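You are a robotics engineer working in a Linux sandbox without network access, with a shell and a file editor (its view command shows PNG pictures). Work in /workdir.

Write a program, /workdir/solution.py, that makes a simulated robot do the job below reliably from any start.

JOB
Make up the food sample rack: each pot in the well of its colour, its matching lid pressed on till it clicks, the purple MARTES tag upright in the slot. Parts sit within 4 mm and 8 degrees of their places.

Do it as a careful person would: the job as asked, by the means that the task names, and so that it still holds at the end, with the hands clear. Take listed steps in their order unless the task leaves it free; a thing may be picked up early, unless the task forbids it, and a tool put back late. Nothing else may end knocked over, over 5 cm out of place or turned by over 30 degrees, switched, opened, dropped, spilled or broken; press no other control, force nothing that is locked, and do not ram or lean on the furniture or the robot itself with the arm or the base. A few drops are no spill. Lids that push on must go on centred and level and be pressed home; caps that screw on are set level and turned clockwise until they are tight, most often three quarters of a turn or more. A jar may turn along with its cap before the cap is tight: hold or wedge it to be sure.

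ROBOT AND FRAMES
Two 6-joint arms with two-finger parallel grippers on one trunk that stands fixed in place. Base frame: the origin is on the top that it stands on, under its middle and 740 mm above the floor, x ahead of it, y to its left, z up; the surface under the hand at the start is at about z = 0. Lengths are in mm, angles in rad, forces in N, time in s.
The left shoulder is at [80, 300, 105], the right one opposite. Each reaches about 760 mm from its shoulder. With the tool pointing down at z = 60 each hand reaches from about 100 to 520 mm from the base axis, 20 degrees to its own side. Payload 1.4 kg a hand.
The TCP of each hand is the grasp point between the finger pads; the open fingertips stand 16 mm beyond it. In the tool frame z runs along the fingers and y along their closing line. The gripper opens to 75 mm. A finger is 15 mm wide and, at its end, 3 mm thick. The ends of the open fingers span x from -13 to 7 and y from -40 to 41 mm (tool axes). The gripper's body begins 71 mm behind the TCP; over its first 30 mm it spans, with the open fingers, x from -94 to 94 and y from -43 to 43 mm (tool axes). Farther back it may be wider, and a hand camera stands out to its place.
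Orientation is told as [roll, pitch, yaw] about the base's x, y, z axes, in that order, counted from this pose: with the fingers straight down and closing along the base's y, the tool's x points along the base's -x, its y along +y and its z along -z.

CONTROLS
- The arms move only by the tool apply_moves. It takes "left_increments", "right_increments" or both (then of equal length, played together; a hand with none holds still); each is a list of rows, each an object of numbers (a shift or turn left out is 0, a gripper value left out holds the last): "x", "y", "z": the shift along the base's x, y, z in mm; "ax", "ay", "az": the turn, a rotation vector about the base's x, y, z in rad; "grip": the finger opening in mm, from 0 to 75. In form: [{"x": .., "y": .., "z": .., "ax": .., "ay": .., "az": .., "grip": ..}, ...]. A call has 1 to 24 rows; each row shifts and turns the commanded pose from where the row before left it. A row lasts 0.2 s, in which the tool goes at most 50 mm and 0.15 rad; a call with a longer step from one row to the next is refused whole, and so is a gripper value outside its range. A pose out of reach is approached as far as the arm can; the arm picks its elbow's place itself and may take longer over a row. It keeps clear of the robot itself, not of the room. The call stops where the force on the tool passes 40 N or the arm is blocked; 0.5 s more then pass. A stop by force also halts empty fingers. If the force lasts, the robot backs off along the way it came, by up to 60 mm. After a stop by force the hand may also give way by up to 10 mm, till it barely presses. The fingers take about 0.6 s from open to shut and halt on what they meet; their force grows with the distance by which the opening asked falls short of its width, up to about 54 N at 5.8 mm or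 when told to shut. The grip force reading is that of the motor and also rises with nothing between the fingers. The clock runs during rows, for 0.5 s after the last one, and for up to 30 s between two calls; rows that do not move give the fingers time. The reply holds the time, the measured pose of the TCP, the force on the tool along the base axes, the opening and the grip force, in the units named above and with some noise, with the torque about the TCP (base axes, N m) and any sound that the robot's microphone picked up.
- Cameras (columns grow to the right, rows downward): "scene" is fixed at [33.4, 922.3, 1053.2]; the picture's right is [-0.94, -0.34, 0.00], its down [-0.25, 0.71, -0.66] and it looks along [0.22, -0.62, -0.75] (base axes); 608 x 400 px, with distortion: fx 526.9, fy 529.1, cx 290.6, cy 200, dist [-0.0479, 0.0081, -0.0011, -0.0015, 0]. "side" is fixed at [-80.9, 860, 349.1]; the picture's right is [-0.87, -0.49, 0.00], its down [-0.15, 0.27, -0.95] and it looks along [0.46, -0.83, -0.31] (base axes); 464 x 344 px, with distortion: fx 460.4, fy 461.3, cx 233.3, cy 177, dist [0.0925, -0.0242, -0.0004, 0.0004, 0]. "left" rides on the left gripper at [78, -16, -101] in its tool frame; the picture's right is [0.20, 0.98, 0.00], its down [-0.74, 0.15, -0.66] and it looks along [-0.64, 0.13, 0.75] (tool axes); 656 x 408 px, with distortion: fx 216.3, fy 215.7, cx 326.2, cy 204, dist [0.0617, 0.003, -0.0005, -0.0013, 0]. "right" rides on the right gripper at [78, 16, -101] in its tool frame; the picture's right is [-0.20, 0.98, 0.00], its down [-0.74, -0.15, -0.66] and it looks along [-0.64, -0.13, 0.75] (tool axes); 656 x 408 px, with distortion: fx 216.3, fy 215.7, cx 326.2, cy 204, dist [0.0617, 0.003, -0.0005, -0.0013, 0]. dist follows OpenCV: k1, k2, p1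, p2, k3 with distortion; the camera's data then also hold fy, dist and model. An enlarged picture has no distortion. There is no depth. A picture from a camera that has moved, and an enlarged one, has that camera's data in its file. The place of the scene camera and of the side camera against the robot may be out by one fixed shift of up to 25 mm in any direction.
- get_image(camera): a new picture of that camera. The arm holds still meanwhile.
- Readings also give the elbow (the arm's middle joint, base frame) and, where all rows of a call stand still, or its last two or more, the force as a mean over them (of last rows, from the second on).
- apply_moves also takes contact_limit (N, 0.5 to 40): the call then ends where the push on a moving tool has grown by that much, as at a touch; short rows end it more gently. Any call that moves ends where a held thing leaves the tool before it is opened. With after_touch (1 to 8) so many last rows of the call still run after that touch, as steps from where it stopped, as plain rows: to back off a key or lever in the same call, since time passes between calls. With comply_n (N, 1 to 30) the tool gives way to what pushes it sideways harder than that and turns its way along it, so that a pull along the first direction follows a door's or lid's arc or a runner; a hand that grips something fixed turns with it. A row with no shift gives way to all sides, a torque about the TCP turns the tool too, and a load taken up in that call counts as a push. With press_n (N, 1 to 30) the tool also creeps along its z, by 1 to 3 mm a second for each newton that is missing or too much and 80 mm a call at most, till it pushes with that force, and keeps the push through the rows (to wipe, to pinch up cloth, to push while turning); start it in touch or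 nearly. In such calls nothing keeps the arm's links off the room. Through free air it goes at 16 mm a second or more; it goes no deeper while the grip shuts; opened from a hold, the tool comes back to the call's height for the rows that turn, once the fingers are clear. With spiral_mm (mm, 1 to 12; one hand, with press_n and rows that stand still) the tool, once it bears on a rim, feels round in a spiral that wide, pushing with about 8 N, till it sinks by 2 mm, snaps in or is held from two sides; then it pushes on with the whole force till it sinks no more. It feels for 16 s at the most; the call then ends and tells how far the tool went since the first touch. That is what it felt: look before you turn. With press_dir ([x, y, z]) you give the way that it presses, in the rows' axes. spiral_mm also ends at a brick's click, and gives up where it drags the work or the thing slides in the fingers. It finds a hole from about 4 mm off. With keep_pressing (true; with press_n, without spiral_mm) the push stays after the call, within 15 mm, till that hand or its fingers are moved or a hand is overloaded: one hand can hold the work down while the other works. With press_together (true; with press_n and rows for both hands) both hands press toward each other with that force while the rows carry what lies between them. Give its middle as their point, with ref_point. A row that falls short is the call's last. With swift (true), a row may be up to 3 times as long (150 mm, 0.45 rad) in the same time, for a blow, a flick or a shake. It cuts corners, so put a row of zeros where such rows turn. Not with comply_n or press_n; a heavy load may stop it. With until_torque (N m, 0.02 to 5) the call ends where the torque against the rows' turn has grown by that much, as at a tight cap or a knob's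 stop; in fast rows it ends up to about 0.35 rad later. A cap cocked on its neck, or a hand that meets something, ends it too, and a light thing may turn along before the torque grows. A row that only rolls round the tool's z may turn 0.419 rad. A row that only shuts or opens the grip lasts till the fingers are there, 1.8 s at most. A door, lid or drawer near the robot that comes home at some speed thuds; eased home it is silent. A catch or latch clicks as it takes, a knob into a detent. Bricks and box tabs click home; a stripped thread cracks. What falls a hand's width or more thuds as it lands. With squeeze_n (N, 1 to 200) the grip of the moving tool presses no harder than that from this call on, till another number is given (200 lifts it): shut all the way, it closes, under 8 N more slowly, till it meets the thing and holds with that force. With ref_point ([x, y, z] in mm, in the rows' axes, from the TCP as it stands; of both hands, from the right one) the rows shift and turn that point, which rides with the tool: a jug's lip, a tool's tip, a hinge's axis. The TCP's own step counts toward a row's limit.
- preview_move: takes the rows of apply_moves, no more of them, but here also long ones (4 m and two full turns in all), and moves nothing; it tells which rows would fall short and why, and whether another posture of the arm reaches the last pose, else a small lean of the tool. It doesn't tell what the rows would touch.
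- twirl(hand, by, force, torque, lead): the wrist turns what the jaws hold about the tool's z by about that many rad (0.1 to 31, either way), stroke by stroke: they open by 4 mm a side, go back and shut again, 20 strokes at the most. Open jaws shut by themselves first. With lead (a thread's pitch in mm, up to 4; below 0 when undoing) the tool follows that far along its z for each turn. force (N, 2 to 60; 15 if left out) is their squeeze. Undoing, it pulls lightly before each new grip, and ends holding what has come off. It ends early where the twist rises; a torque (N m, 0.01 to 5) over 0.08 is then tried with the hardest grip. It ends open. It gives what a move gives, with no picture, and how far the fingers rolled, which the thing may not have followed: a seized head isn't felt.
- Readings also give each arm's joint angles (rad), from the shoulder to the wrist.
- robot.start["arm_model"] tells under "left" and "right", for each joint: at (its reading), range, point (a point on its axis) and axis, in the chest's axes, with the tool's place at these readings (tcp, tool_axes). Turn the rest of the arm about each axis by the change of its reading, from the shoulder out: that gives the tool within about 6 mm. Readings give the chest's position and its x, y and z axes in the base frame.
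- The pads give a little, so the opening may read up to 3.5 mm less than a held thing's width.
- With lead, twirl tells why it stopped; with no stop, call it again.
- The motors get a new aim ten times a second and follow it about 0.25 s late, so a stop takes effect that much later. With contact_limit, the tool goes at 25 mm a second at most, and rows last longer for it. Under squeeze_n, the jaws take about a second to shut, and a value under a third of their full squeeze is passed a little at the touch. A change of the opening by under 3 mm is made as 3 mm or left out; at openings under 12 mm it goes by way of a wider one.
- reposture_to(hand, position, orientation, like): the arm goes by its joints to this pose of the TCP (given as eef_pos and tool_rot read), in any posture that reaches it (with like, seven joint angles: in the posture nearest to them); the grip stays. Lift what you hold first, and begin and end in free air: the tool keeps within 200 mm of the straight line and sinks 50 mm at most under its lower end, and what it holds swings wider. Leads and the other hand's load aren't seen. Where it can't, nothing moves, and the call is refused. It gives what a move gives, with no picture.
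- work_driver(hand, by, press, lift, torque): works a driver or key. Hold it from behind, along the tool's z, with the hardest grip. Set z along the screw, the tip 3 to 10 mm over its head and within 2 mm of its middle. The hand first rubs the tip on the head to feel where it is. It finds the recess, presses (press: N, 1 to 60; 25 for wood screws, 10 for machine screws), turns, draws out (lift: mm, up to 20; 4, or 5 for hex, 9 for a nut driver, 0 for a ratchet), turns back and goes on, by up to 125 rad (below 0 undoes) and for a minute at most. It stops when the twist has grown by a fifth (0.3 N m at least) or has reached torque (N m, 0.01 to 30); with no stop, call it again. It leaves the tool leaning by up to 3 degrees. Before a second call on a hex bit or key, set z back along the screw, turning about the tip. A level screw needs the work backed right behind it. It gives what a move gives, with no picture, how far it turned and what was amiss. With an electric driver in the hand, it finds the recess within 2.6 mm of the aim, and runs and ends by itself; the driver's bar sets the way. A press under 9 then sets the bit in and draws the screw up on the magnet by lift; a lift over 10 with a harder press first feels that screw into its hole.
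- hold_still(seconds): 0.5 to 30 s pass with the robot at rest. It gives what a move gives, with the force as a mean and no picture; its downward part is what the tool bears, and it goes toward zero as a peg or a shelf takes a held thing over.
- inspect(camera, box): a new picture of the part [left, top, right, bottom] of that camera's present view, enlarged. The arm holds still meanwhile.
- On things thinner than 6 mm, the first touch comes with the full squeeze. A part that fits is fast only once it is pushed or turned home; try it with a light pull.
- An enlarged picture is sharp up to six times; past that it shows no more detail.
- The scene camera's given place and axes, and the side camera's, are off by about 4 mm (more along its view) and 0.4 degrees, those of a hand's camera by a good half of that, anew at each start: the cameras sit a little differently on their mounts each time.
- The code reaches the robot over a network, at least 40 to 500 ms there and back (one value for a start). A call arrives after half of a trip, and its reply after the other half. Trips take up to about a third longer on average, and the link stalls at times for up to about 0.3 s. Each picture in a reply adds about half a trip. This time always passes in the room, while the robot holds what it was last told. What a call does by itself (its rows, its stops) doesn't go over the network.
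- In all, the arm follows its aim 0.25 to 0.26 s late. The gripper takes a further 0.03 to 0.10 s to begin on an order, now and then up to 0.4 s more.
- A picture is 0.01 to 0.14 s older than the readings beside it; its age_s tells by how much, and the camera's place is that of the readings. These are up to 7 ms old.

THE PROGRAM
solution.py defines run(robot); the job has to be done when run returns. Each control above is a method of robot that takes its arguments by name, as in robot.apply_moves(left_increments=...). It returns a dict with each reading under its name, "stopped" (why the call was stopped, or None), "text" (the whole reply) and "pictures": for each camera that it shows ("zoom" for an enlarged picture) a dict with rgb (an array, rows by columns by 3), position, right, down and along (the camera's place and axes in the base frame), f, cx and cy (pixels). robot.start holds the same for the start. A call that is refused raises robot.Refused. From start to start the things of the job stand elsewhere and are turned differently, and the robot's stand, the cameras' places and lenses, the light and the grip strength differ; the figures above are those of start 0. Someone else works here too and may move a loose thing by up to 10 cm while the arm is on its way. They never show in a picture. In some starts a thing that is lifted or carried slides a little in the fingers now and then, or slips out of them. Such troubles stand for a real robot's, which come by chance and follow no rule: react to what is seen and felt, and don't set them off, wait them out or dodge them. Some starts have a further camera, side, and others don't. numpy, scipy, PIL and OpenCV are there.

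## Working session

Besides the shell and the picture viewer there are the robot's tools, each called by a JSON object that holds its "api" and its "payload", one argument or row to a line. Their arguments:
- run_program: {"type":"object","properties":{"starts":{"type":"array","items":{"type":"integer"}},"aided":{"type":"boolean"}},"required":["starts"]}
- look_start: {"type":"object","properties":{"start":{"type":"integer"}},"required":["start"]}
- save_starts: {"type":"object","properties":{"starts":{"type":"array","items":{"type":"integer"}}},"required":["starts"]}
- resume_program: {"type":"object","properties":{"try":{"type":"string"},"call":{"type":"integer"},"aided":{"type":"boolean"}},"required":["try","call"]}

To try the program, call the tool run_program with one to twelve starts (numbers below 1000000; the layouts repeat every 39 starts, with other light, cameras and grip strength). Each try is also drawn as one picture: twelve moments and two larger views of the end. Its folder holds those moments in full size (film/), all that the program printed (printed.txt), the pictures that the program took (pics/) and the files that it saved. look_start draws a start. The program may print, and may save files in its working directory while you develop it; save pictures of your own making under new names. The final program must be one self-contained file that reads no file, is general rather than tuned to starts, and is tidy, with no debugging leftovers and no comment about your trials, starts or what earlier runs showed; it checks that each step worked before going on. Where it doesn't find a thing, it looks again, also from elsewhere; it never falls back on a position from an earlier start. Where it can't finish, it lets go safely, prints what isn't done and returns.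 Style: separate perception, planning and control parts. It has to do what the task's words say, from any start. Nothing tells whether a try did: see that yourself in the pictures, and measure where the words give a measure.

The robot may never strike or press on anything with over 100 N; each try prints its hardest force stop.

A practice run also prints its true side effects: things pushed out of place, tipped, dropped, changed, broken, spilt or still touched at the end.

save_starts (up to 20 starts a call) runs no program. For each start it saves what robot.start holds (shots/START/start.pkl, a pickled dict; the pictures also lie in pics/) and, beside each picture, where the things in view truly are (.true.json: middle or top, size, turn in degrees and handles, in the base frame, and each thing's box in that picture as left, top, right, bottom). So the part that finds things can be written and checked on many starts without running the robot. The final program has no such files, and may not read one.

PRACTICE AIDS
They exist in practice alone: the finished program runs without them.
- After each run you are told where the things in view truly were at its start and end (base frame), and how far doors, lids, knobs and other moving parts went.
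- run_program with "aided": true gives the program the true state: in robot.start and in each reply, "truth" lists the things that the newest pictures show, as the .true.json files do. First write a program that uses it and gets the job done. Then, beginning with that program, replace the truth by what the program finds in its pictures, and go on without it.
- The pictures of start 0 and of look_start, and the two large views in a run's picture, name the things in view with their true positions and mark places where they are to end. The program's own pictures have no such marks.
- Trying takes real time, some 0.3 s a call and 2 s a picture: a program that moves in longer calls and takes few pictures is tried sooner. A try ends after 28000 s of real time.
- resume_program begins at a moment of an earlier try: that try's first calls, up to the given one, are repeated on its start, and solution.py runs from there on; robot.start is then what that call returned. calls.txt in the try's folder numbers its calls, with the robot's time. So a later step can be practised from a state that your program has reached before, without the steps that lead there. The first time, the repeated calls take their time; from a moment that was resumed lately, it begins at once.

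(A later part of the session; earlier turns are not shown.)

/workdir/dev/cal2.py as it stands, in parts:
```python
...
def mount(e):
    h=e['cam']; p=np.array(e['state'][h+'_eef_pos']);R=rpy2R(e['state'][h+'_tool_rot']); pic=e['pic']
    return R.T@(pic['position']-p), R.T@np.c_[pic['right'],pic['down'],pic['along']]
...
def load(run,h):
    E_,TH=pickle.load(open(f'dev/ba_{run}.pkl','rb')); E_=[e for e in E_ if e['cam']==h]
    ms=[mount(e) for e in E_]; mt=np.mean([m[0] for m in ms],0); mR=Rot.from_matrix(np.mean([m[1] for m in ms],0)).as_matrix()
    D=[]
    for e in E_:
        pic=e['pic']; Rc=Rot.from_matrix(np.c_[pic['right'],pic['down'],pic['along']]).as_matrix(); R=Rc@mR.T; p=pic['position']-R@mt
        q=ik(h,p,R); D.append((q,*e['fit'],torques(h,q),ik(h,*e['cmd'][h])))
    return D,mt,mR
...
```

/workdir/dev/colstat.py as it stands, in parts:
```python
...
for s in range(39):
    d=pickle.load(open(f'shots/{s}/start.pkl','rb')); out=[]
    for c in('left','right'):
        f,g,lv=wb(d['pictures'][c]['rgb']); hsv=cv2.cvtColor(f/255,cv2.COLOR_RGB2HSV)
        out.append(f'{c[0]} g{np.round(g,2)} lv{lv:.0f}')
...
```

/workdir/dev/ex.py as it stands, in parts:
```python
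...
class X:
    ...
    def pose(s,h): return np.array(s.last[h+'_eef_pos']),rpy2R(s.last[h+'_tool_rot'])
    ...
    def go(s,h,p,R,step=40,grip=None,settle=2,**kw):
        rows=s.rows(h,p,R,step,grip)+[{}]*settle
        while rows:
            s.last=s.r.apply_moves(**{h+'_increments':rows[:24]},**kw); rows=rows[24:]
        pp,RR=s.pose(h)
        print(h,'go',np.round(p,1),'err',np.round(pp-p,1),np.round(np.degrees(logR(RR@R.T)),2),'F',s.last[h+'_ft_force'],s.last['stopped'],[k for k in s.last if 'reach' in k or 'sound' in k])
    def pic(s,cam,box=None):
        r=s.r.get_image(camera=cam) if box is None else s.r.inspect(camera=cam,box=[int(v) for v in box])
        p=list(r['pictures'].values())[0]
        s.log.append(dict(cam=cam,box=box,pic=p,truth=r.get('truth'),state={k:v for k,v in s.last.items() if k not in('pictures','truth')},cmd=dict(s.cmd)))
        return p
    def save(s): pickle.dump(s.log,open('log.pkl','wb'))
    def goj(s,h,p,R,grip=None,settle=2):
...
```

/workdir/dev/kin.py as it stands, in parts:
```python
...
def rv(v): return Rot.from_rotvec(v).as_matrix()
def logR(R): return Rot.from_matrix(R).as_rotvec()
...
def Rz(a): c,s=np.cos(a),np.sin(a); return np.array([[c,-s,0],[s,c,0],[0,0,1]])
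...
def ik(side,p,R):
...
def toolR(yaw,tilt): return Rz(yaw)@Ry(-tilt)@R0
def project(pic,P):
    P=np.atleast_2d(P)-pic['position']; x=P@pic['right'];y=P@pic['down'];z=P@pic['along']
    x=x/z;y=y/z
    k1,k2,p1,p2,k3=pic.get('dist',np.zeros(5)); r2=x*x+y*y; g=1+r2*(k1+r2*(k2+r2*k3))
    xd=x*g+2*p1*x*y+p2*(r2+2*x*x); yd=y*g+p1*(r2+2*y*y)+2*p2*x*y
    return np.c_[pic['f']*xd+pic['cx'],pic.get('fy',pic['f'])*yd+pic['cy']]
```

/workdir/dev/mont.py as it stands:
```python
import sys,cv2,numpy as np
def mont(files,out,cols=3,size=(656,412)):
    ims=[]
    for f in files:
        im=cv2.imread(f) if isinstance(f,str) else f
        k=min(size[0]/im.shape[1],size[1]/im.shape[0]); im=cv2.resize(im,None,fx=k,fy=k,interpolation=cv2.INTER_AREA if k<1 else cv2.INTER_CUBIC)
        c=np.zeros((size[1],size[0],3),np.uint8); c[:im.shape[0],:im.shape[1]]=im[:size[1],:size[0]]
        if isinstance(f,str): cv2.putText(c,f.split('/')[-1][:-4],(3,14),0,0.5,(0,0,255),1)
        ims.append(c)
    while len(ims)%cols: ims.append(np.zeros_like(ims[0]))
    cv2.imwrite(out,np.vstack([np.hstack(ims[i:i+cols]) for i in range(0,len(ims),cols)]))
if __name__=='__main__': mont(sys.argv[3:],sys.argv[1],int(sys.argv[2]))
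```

View /workdir/dev/m1.png

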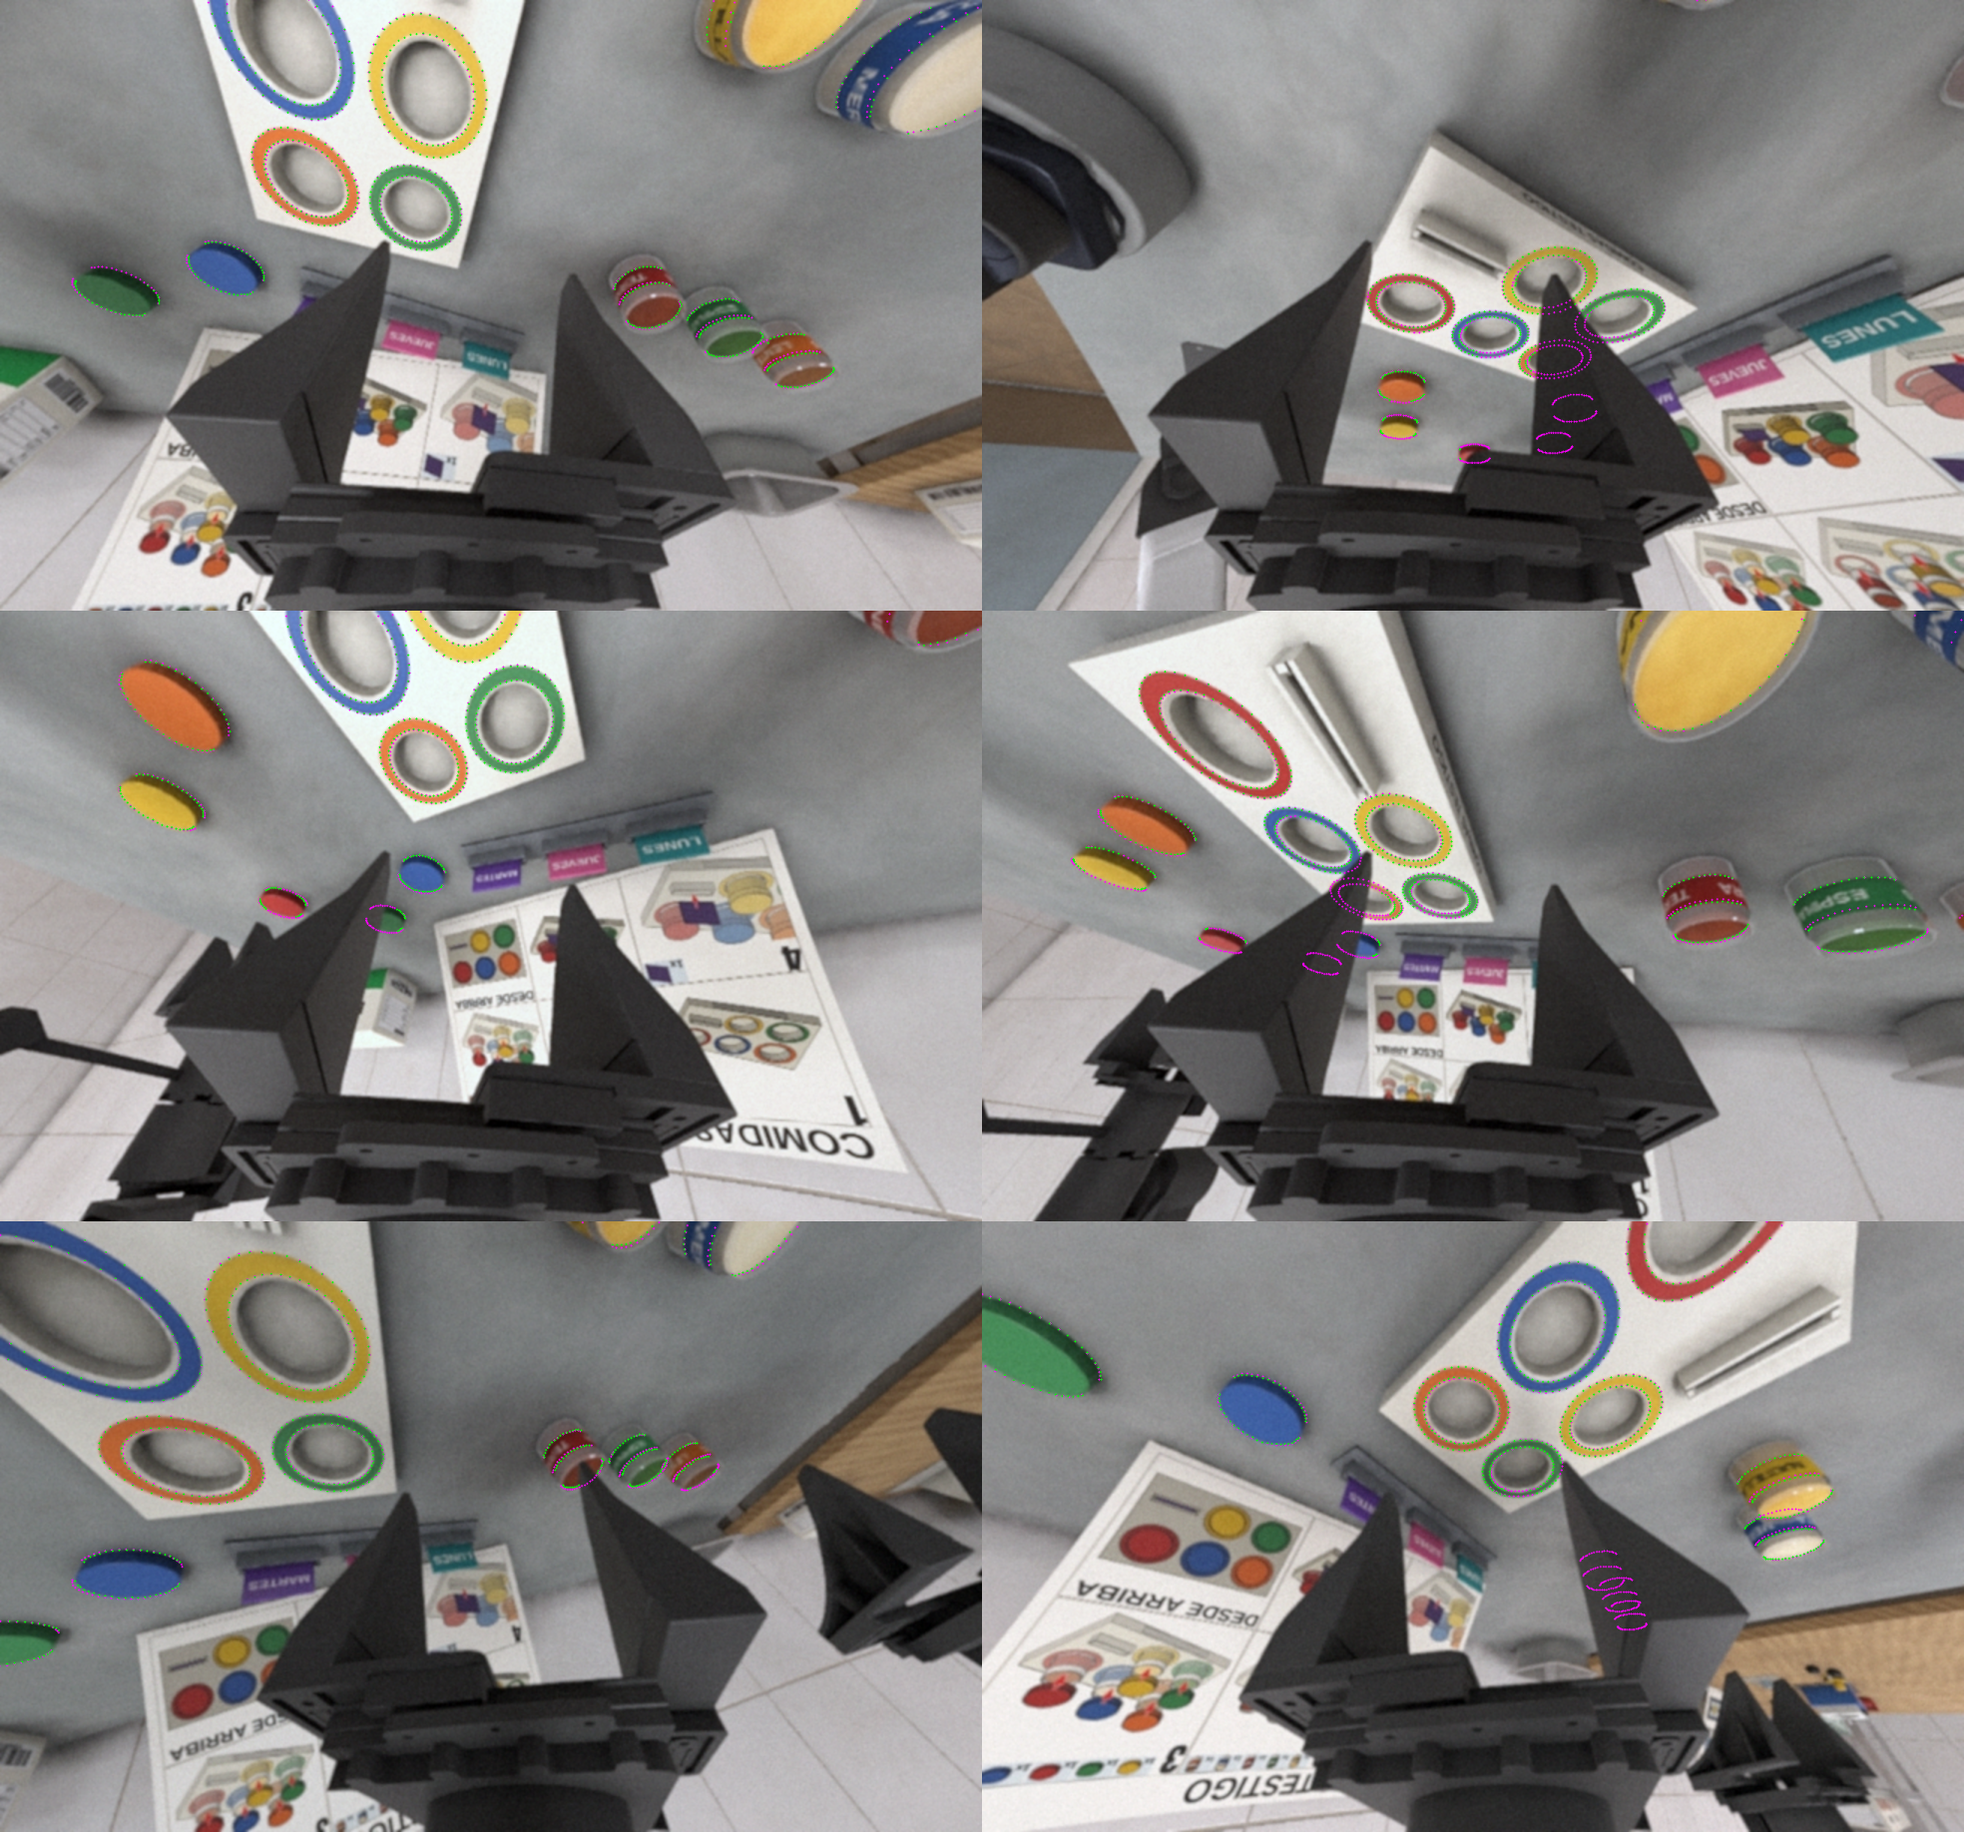

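```bash
cd /workdir; cat > dev/cal3.py <<'E'
import sys; sys.path.insert(0,'/workdir/dev')
from cal2 import *
im=np.full((6*170,6*260,3),255,np.uint8); k=0
for run in sys.argv[1:]:
    for h in SGN:
        D,mt,mR=load(run,h)
        good=[i for i,d in enumerate(D) if np.trace(d[3][:3,:3])<.25]
        def dq(x,d):
            R=d[1]@(rv(x[3:6])@mR).T; return ik(h,d[2]-R@(mt+x[:3]),R)-d[0]
        q=np.array([D[i][0] for i in good]); mv=np.array([np.sign(D[i][0]-D[i-1][0]) for i in good])
        def f(x):
            Q=np.array([dq(x,D[i]) for i in good]); return np.r_[((Q-np.median(Q,0))/.003).ravel(),x[:3]/2,x[3:]/.005]
        x=least_squares(f,np.zeros(6),loss='soft_l1',x_scale=[1,1,1,.003,.003,.003]).x
        Q=np.degrees([dq(x,D[i]) for i in good]); print(run,h,mt,x[:3],np.degrees(x[3:]),np.median(Q,0))
        for j in range(6):
            cv2.rectangle(im,(j*260,k*170),(j*260+259,k*170+169),(0,0,0)); m=np.median(Q[:,j])
            cv2.putText(im,'%.2f..%.2f'%(q[:,j].min(),q[:,j].max()),(j*260+3,k*170+12),0,.4,(0,0,0))
            for a,b,c in zip(q[:,j],Q[:,j],mv[:,j]):
                cv2.circle(im,(int(j*260+10+240*(a-q[:,j].min())/np.ptp(q[:,j])),int(k*170+85-np.clip(b-m,-1,1)*80)),3,(255,0,0) if c<0 else (0,0,255),-1)
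        k+=1
cv2.imwrite('dev/m1.png',im)
import json
for s in (0,1,2,4,14,21):
    d=pickle.load(open(f'shots/{s}/start.pkl','rb'))
    print(s,[mount(dict(cam=h,state=d,pic=d['pictures'][h]))[0] for h in SGN],[d['pictures']['left'][k] for k in('f','fy','cx','cy','dist')])
E
python3 dev/cal3.py 006_start21 006_start4 006_start14
```

```text
006_start21 left [ 77.64 -16.57 -99.25] [ 3.34 -0.59 -3.13] [0.01 0.01 0.01] [ 1.17 -1.    0.82 -1.73  1.51  1.95]
006_start21 right [ 78.56  15.83 -99.96] [-1.88  0.49  0.4 ] [-0.09  0.04 -0.03] [-0.64  0.69  0.47  0.92 -0.7  -2.22]
006_start4 left [ 78.77 -16.94 -99.6 ] [-1.14  7.44  0.38] [-0.56 -0.5  -0.08] [-1.22  1.59 -0.71  2.77 -0.85  0.52]
006_start4 right [  78.66   16.32 -100.06] [ 3.3 -0.8 -6. ] [-0.02 -0.3   0.04] [ 0.62 -0.73  1.19 -1.42  0.43  0.42]
006_start14 left [ 77.86 -16.46 -99.64] [0.66 0.86 2.01] [-0.25  0.01 -0.04] [-0.02  0.2   0.63 -0.06  0.78 -0.68]
006_start14 right [  78.43   16.02 -100.14] [2.58 0.23 2.58] [ 0.31 -0.07 -0.  ] [-0.95 -0.18  0.24  0.93 -1.57  1.57]
0 [array([ 78.41, -15.4 , -99.68]), array([ 77.94,  16.5 , -99.92])] [216.3, 215.7, 326.2, 204.0, array([ 0.06,  0.  , -0.  , -0.  ,  0.  ])]
1 [array([ 77.9 , -15.1 , -99.16]), array([ 77.55,  16.85, -99.6 ])] [216.3, 215.7, 326.2, 204.0, array([ 0.06,  0.  , -0.  , -0.  ,  0.  ])]
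2 [array([ 78.58, -15.65, -99.92]), array([ 78.18,  16.75, -99.92])] [216.3, 215.7, 326.2, 204.0, array([ 0.06,  0.  , -0.  , -0.  ,  0.  ])]
4 [array([ 78.78, -16.85, -99.53]), array([ 78.63,  16.  , -99.92])] [216.3, 215.7, 326.2, 204.0, array([ 0.06,  0.  , -0.  , -0.  ,  0.  ])]
14 [array([ 77.61, -17.  , -99.67]), array([  78.54,   15.7 , -100.07])] [216.3, 215.7, 326.2, 204.0, array([ 0.06,  0.  , -0.  , -0.  ,  0.  ])]
21 [array([ 77.69, -17.45, -99.6 ]), array([ 78.32,  15.7 , -99.62])] [216.3, 215.7, 326.2, 204.0, array([ 0.06,  0.  , -0.  , -0.  ,  0.  ])]
```

View /workdir/dev/m1.png

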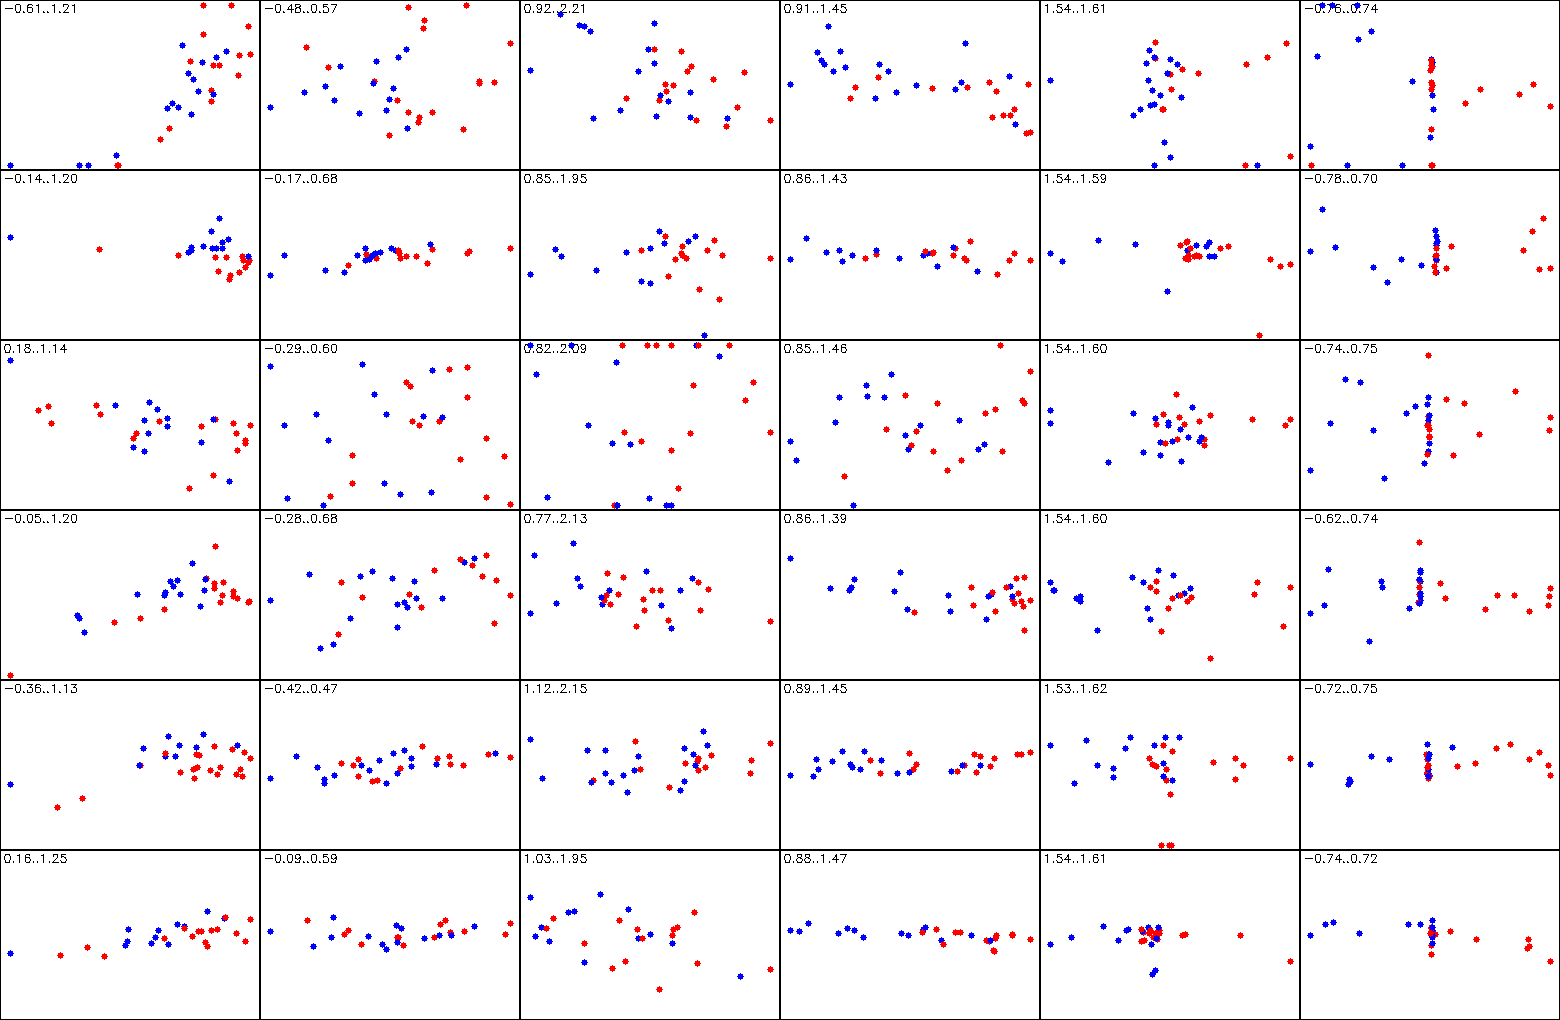

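```bash
cd /workdir; cat > dev/cal4.py <<'E'
import sys; sys.path.insert(0,'/workdir/dev')
from cal2 import *
sg=dict(off=[.03]*6,comp=[1e-9,.003,.003,.02,1e-9,1e-9],mt=[3]*3,mr=[.005]*3,bt=[10]*3,br=[.01,.01,1e-9],bl=[.003]*6,gain=[.01]*6)
for use in (['off','comp','mt','mr','bt'],['off','comp','mt','mr','bt','br','bl','gain']):
  print(use)
  for run in sys.argv[1:]:
    for h in SGN:
        D,mt,mR=load(run,h); MV=[np.sign(D[i][0]-D[i-1][0]) for i in range(len(D))]
        S=np.concatenate([sg[k] for k in use])
        def un(x):
            o={k:np.zeros(len(sg[k])) for k in sg}; i=0
            for k in use: o[k]=x[i:i+len(sg[k])]*sg[k]; i+=len(sg[k])
            return o
        def err(o,d,mv):
            q,Rf,tf,cov,tau,qc=d; b=np.array([60,300*SGN[h],0])
            p,R=fk(h,q+o['off']+o['comp']*tau+o['bl']*mv+o['gain']*(q-[.5,.2,1.5,1.2,1.57,0])); p=rv(o['br'])@(p-b)+b+o['bt']; R=rv(o['br'])@R
            return np.r_[tf-(p+R@(mt+o['mt'])),logR(Rf@(R@rv(o['mr'])@mR).T)]
        W=[np.linalg.cholesky(np.linalg.inv(d[3]+np.diag([.3]*3+[.002]*3)**2)).T for d in D]
        def f(x): o=un(x); return np.r_[np.concatenate([w@err(o,d,m) for w,d,m in zip(W,D,MV)]),x]
        r=least_squares(f,np.zeros(len(S)),loss='soft_l1',max_nfev=15); o=un(r.x)
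        Er=np.array([err(o,d,m) for d,m in zip(D,MV) if np.trace(d[3][:3,:3])<.25])
        print(run[4:],h,'rms',Er[:,:3].std(0),np.degrees(Er[:,3:].std(0)),' '.join(f"{k}{o[k] if k in('mt','bt') else np.degrees(o[k])}" for k in (use if len(use)==5 else use[5:])))
E
python3 dev/cal4.py 006_start21 006_start4 006_start14
```

```text
['off', 'comp', 'mt', 'mr', 'bt']
start21 left rms [0.4  0.45 0.98] [0.35 0.12 0.13] off[ 0.3  -0.04 -0.3  -2.22  0.8   1.08] comp[-0.    0.04  0.11  0.06 -0.    0.  ] mt[ 0.44  1.47 -2.71] mr[-0.46 -0.04 -0.05] bt[-10.18   1.64   1.74]
start21 right rms [0.77 0.49 0.73] [0.34 0.17 0.2 ] off[-0.33 -0.12 -1.72  0.94 -0.71 -1.87] comp[ 0.    0.07  0.47  0.37 -0.   -0.  ] mt[-1.01  1.06  1.82] mr[-0.03 -0.01 -0.06] bt[3.43 0.19 0.43]
start4 left rms [0.51 0.46 0.97] [0.29 0.07 0.14] off[-0.06 -0.04 -0.58  3.12 -0.18  1.72] comp[-0.    0.05  0.18  0.14 -0.   -0.  ] mt[0.44 3.02 0.86] mr[-0.04 -0.54 -0.08] bt[12.81  3.   -1.71]
start4 right rms [0.41 0.47 0.45] [0.24 0.08 0.13] off[ 0.08 -0.46  0.5  -1.84  0.07  0.  ] comp[ 0.    0.06  0.04  0.68 -0.   -0.  ] mt[ 4.13 -1.32 -4.6 ] mr[ 0.09 -0.38  0.03] bt[-4.38  0.28  2.98]
start14 left rms [0.42 0.57 0.88] [0.44 0.13 0.17] off[ 0.12 -0.31 -2.37  0.57  0.86 -0.53] comp[ 0.    0.05  0.55 -0.15 -0.   -0.  ] mt[1.04 0.59 2.88] mr[-0.14 -0.05  0.  ] bt[ 1.48 -0.56 -1.42]
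start14 right rms [0.44 0.4  0.52] [0.19 0.08 0.11] off[-0.44 -0.39  0.37  0.83 -1.5   2.02] comp[ 0.    0.08 -0.09  0.33  0.    0.  ] mt[ 2.2   0.57 -0.67] mr[ 0.27 -0.18  0.03] bt[ 2.2  -2.8  -2.69]
['off', 'comp', 'mt', 'mr', 'bt', 'br', 'bl', 'gain']
start21 left rms [0.18 0.25 0.27] [0.05 0.07 0.06] br[ 0.01 -1.04 -0.  ] bl[-0.09 -0.01 -0.    0.01  0.   -0.  ] gain[ 0.    0.04  0.09 -0.02 -0.06 -0.04]
start21 right rms [0.26 0.25 0.19] [0.04 0.06 0.04] br[ 0.03 -1.54  0.  ] bl[-0.09 -0.02  0.   -0.    0.   -0.02] gain[ 0.08 -0.03 -0.02 -0.09 -0.03 -0.05]
start4 left rms [0.24 0.19 0.17] [0.03 0.04 0.06] br[ 0.03 -1.19  0.  ] bl[-0.06 -0.    0.01  0.   -0.   -0.01] gain[ 0.14  0.01  0.02 -0.06 -0.09 -0.04]
start4 right rms [0.2  0.24 0.24] [0.05 0.06 0.05] br[-0.04 -0.74 -0.  ] bl[-0.08 -0.01 -0.01 -0.   -0.01 -0.01] gain[ 0.05  0.04  0.   -0.04 -0.06 -0.09]
start14 left rms [0.15 0.16 0.16] [0.03 0.03 0.04] br[-0.05 -1.49 -0.  ] bl[-0.12 -0.02 -0.01  0.   -0.03 -0.  ] gain[ 0.06 -0.02  0.08  0.2  -0.05 -0.07]
start14 right rms [0.24 0.23 0.16] [0.03 0.05 0.06] br[-0.1  -0.73  0.  ] bl[-0.07 -0.    0.    0.   -0.01 -0.02] gain[ 0.03 -0.05 -0.06  0.03  0.   -0.03]
```

```bash
cd /workdir; cat > solution.py <<'E'
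import sys; sys.path.insert(0,'/workdir/dev')
from ex import *
def run(robot):
    sys.stdout=open('log.txt','w')
    x=X(robot); T={t['name']:t for t in robot.start['truth']}
    sp=robot.start['pictures']['side']; c=np.array([330,420,150.])
    def zoom(cam,sp,c,r):
        u=project(sp,c)[0]; k=r*sp['f']/((c-sp['position'])@sp['along']); x.pic(cam,[max(0,u[0]-k),max(0,u[1]-k*.75),u[0]+k,u[1]+k*.75])
    v=c+[0,0,50]-sp['position']; v/=np.linalg.norm(v); z=np.array([0,0,-1.]); z=z-v*(z@v); z/=np.linalg.norm(z)
    R=np.c_[np.cross(-v,z),-v,z]; print(ik('left',c,R))
    x.goj('left',c,R); zoom('side',sp,c+[0,0,90],190); zoom('side',sp,c+[0,0,30],100)
    c=np.array([330,420,115.]); R=toolR(np.arctan2(v[1],v[0]),0.0); print(ik('left',c,R))
    x.goj('left',c,R); zoom('side',sp,c+[0,0,90],190); zoom('side',sp,c+[0,0,30],100)
    for g in (75,56,49,25,0):
        x.go('left',c,R,grip=g,settle=5); x.pic('left'); print(x.last['left_grip_width'],x.last['left_grasp_force'])
    zoom('side',sp,c+[0,0,30],100)
    x.go('left',c,R,grip=75,settle=5)
    # slot and tag close-ups
    rk=T['sample rack']; sl=np.array(rk['centre'])+Rz(np.radians(rk['yaw']))@[80,-40,22]
    x.goj('left',[330,380,170],toolR(0.3,0.25))
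    x.goj('right',sl+[10,10,70],toolR(np.radians(rk['yaw']+90),0.3)); p=x.pic('right'); zoom('right',p,sl,55)
    x.goj('right',sl+[65,50,60],toolR(np.radians(rk['yaw']+30),0.15)); p=x.pic('right'); zoom('right',p,sl,55)
    tg=np.array(T['tuesday tag']['centre'])
    x.goj('right',tg+[-10,0,75],toolR(np.radians(6),0.4)); p=x.pic('right'); zoom('right',p,tg,55)
    x.goj('right',[400,-200,130],toolR(0.3,0.15))
    # fine positioning
    rng=np.random.default_rng(0)
    for k in range(8):
        tp=np.array([rng.uniform(250,400),rng.uniform(-250,-50),120]); R=toolR(0.5,0.2)
        x.goj('right',tp,R)
        for i in range(6):
            p,Rm=x.pose('right'); d=tp-p; w=logR(R@Rm.T)
            x.last=robot.apply_moves(right_increments=[dict(zip(['x','y','z','ax','ay','az'],map(float,np.r_[d,w])))]+[{}]*(k%2)*2)
            x.cmd['right']=(x.cmd['right'][0]+d,rv(w)@x.cmd['right'][1]); p,Rm=x.pose('right')
            print('  ',np.round(p-tp,1),np.round(np.degrees(logR(Rm@R.T)),2),np.round(x.cmd['right'][0]-p,1),x.last['time'])
    for r in (100,130,160):
      for yaw in (0,0.8,1.4):
        for tilt in (0,0.2):
            p=np.array([60+r,-300,18.]); R=toolR(yaw,tilt); p0,Rc=x.cmd['right']
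            o=robot.preview_move(right_increments=[dict(zip(['x','y','z','ax','ay','az'],map(float,np.r_[p-p0,logR(R@Rc.T)])))])
            print(r,yaw,tilt,o['text'][:200])
    x.save()
E
```

```text
(no output)
```

{"api": "run_program", "payload": {
  "starts": [0],
  "aided": true
}}

```text
start 0: the program crashed; ended at 22 s after 19 calls; force stops 0; side effects: none; picture: runs/007_start0/film.png
truly, at the start (base frame, mm): sample rack middle [294.0, 60.0, 22.0], turned 16.0 degrees; lentil sample middle [220.0, 469.0, 29.0], turned -5.0 degrees; fish sample middle [301.0, 245.0, 29.0], turned -63.0 degrees; meat sample middle [405.0, 291.0, 29.0], turned 163.0 degrees; spinach sample middle [495.0, 335.0, 29.0], turned -18.0 degrees; custard sample middle [181.0, 258.0, 29.0], turned 94.0 degrees; tuesday tag middle [519.0, -50.0, 32.0], turned -84.0 degrees; sample lid middle [303.0, -136.0, 7.0], turned 17.0 degrees; sample lid middle [447.0, -151.0, 7.0], turned 150.0 degrees; sample lid middle [358.0, -226.0, 7.0], turned 96.0 degrees; sample lid middle [517.0, -276.0, 7.0], turned -42.0 degrees; sample lid middle [188.0, -195.0, 7.0], turned 145.0 degrees; monday tag middle [502.0, 119.0, 32.0], turned -84.0 degrees; thursday tag middle [511.0, 35.0, 32.0], turned -84.0 degrees; tag holder middle [511.0, 35.0, 12.0], turned -84.0 degrees; pot box middle [730.0, -480.0, 65.0], turned -98.0 degrees
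truly, at the end (base frame, mm): sample rack middle [294.0, 60.0, 22.0], turned 16.0 degrees; lentil sample middle [220.0, 469.0, 29.0], turned -5.0 degrees; fish sample middle [301.0, 245.0, 29.0], turned -63.0 degrees; meat sample middle [405.0, 291.0, 29.0], turned 163.0 degrees; spinach sample middle [495.0, 335.0, 29.0], turned -18.0 degrees; custard sample middle [181.0, 258.0, 29.0], turned 94.0 degrees; tuesday tag middle [519.0, -50.0, 32.0], turned -84.0 degrees; sample lid middle [303.0, -136.0, 7.0], turned 17.0 degrees; sample lid middle [447.0, -151.0, 7.0], turned 150.0 degrees; sample lid middle [358.0, -226.0, 7.0], turned 96.0 degrees; sample lid middle [517.0, -276.0, 7.0], turned -42.0 degrees; sample lid middle [188.0, -195.0, 7.0], turned 145.0 degrees; monday tag middle [502.0, 119.0, 32.0], turned -84.0 degrees; thursday tag middle [511.0, 35.0, 32.0], turned -84.0 degrees; tag holder middle [511.0, 35.0, 12.0], turned -84.0 degrees; pot box middle [730.0, -480.0, 65.0], turned -98.0 degrees
Traceback (most recent call last):
  File "solution.py", line 21, in run
    x.goj('right',sl+[10,10,70],toolR(np.radians(rk['yaw']+90),0.3)); p=x.pic('right'); zoom('right',p,sl,55)
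    ~~~~~^^^^^^^^^^^^^^^^^^^^^^^^^^^^^^^^^^^^^^^^^^^^^^^^^^^^^^^^^^^
  File "/workdir/dev/ex.py", line 32, in goj
    P=[fk(h,q0+(q1-q0)*t) for t in np.linspace(0,1,n+1)]
                ~~^~~
TypeError: unsupported operand type(s) for -: 'NoneType' and 'float'
```

```bash
cd /workdir; r=$(ls -d runs/*start0 | tail -1); echo $r; tail -n +17 $r/log.txt | cut -c1-190; python3 dev/mont.py dev/m1.png 3 $r/pics/*zoom.png
```

```text
runs/007_start0
```

View /workdir/dev/m1.png

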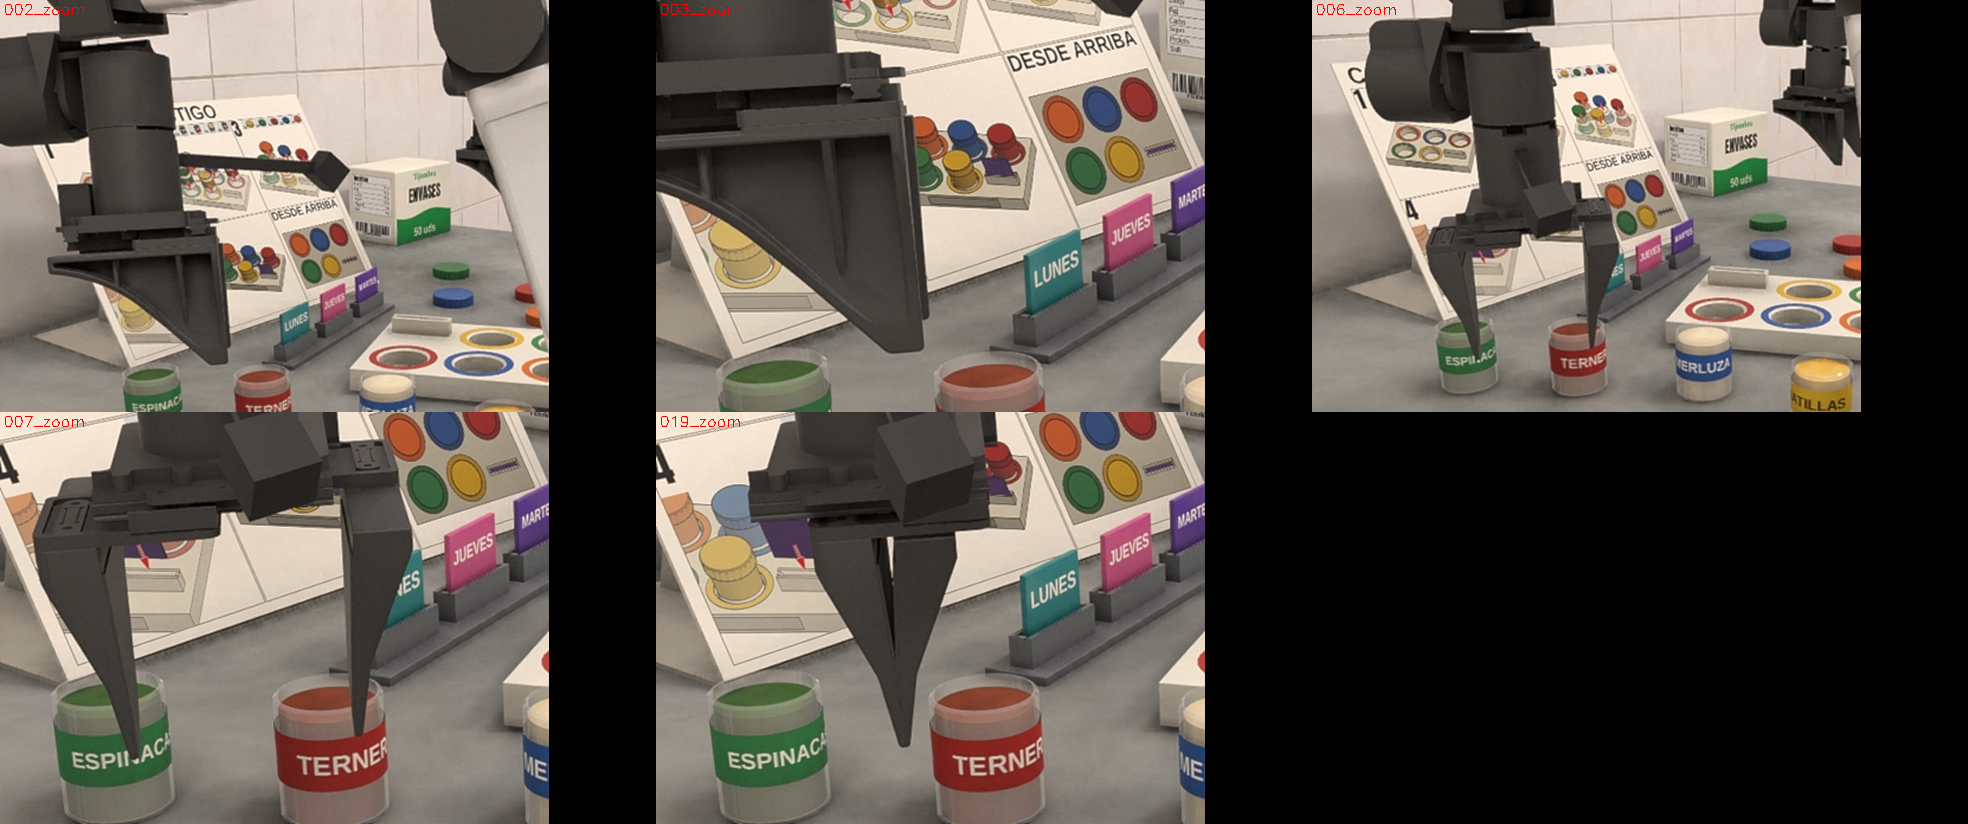

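```bash
cd /workdir; python3 - <<'E'
s=open('solution.py').read()
a=s.index("    v=c+[0,0,50]"); b=s.index("    # slot and tag")
s=s[:a]+s[b:]
s=s.replace("    x.goj('left',[330,380,170],toolR(0.3,0.25))\n","")
s=s.replace("x.goj('right',sl+[10,10,70],toolR(np.radians(rk['yaw']+90),0.3)); p=x.pic('right'); zoom('right',p,sl,55)","x.goj('left',sl+[16,-70,45],toolR(np.radians(rk['yaw']-90),0.2)); p=x.pic('left'); zoom('left',p,sl,50)")
s=s.replace("x.goj('right',sl+[65,50,60],toolR(np.radians(rk['yaw']+30),0.15)); p=x.pic('right'); zoom('right',p,sl,55)","x.goj('left',sl+[-30,5,45],toolR(np.radians(rk['yaw']),0.15)); p=x.pic('left'); zoom('left',p,sl,45)\n    x.goj('left',sl+[0,0,45],toolR(np.radians(rk['yaw']-90),0.25)); p=x.pic('left'); zoom('left',p,sl,50)\n    x.goj('left',[330,380,170],toolR(0.3,0.25))")
s=s.replace("    x.goj('right',[400,-200,130]","    x.goj('right',tg+[-20,-10,75],toolR(np.radians(86),0.2)@Rx(0.0)) if ik('right',tg+[-20,-10,75],toolR(np.radians(86),0.2)) is not None else None; p=x.pic('right'); zoom('right',p,tg,55)\n    x.goj('right',[400,-200,130]")
open('solution.py','w').write(s)
E
```

```text
(no output)
```

{"api": "run_program", "payload": {
  "starts": [0],
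  "aided": true
}}

```text
start 0: the program ran to its end; ended at 78 s after 90 calls; force stops 0; side effects: none; picture: runs/008_start0/film.png
truly, at the start (base frame, mm): sample rack middle [294.0, 60.0, 22.0], turned 16.0 degrees; lentil sample middle [220.0, 469.0, 29.0], turned -5.0 degrees; fish sample middle [301.0, 245.0, 29.0], turned -63.0 degrees; meat sample middle [405.0, 291.0, 29.0], turned 163.0 degrees; spinach sample middle [495.0, 335.0, 29.0], turned -18.0 degrees; custard sample middle [181.0, 258.0, 29.0], turned 94.0 degrees; tuesday tag middle [519.0, -50.0, 32.0], turned -84.0 degrees; sample lid middle [303.0, -136.0, 7.0], turned 17.0 degrees; sample lid middle [447.0, -151.0, 7.0], turned 150.0 degrees; sample lid middle [358.0, -226.0, 7.0], turned 96.0 degrees; sample lid middle [517.0, -276.0, 7.0], turned -42.0 degrees; sample lid middle [188.0, -195.0, 7.0], turned 145.0 degrees; monday tag middle [502.0, 119.0, 32.0], turned -84.0 degrees; thursday tag middle [511.0, 35.0, 32.0], turned -84.0 degrees; tag holder middle [511.0, 35.0, 12.0], turned -84.0 degrees; pot box middle [730.0, -480.0, 65.0], turned -98.0 degrees
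truly, at the end (base frame, mm): sample rack middle [294.0, 60.0, 22.0], turned 16.0 degrees; lentil sample middle [220.0, 469.0, 29.0], turned -5.0 degrees; fish sample middle [301.0, 245.0, 29.0], turned -63.0 degrees; meat sample middle [405.0, 291.0, 29.0], turned 163.0 degrees; spinach sample middle [495.0, 335.0, 29.0], turned -18.0 degrees; custard sample middle [181.0, 258.0, 29.0], turned 94.0 degrees; tuesday tag middle [519.0, -50.0, 32.0], turned -84.0 degrees; sample lid middle [303.0, -136.0, 7.0], turned 17.0 degrees; sample lid middle [447.0, -151.0, 7.0], turned 150.0 degrees; sample lid middle [358.0, -226.0, 7.0], turned 96.0 degrees; sample lid middle [517.0, -276.0, 7.0], turned -42.0 degrees; sample lid middle [188.0, -195.0, 7.0], turned 145.0 degrees; thursday tag middle [511.0, 35.0, 32.0], turned -84.0 degrees; tag holder middle [511.0, 35.0, 12.0], turned -84.0 degrees; monday tag middle [502.0, 119.0, 32.0], turned -84.0 degrees; leaflet middle [699.0, 26.0, 133.0], turned -97.0 degrees
```

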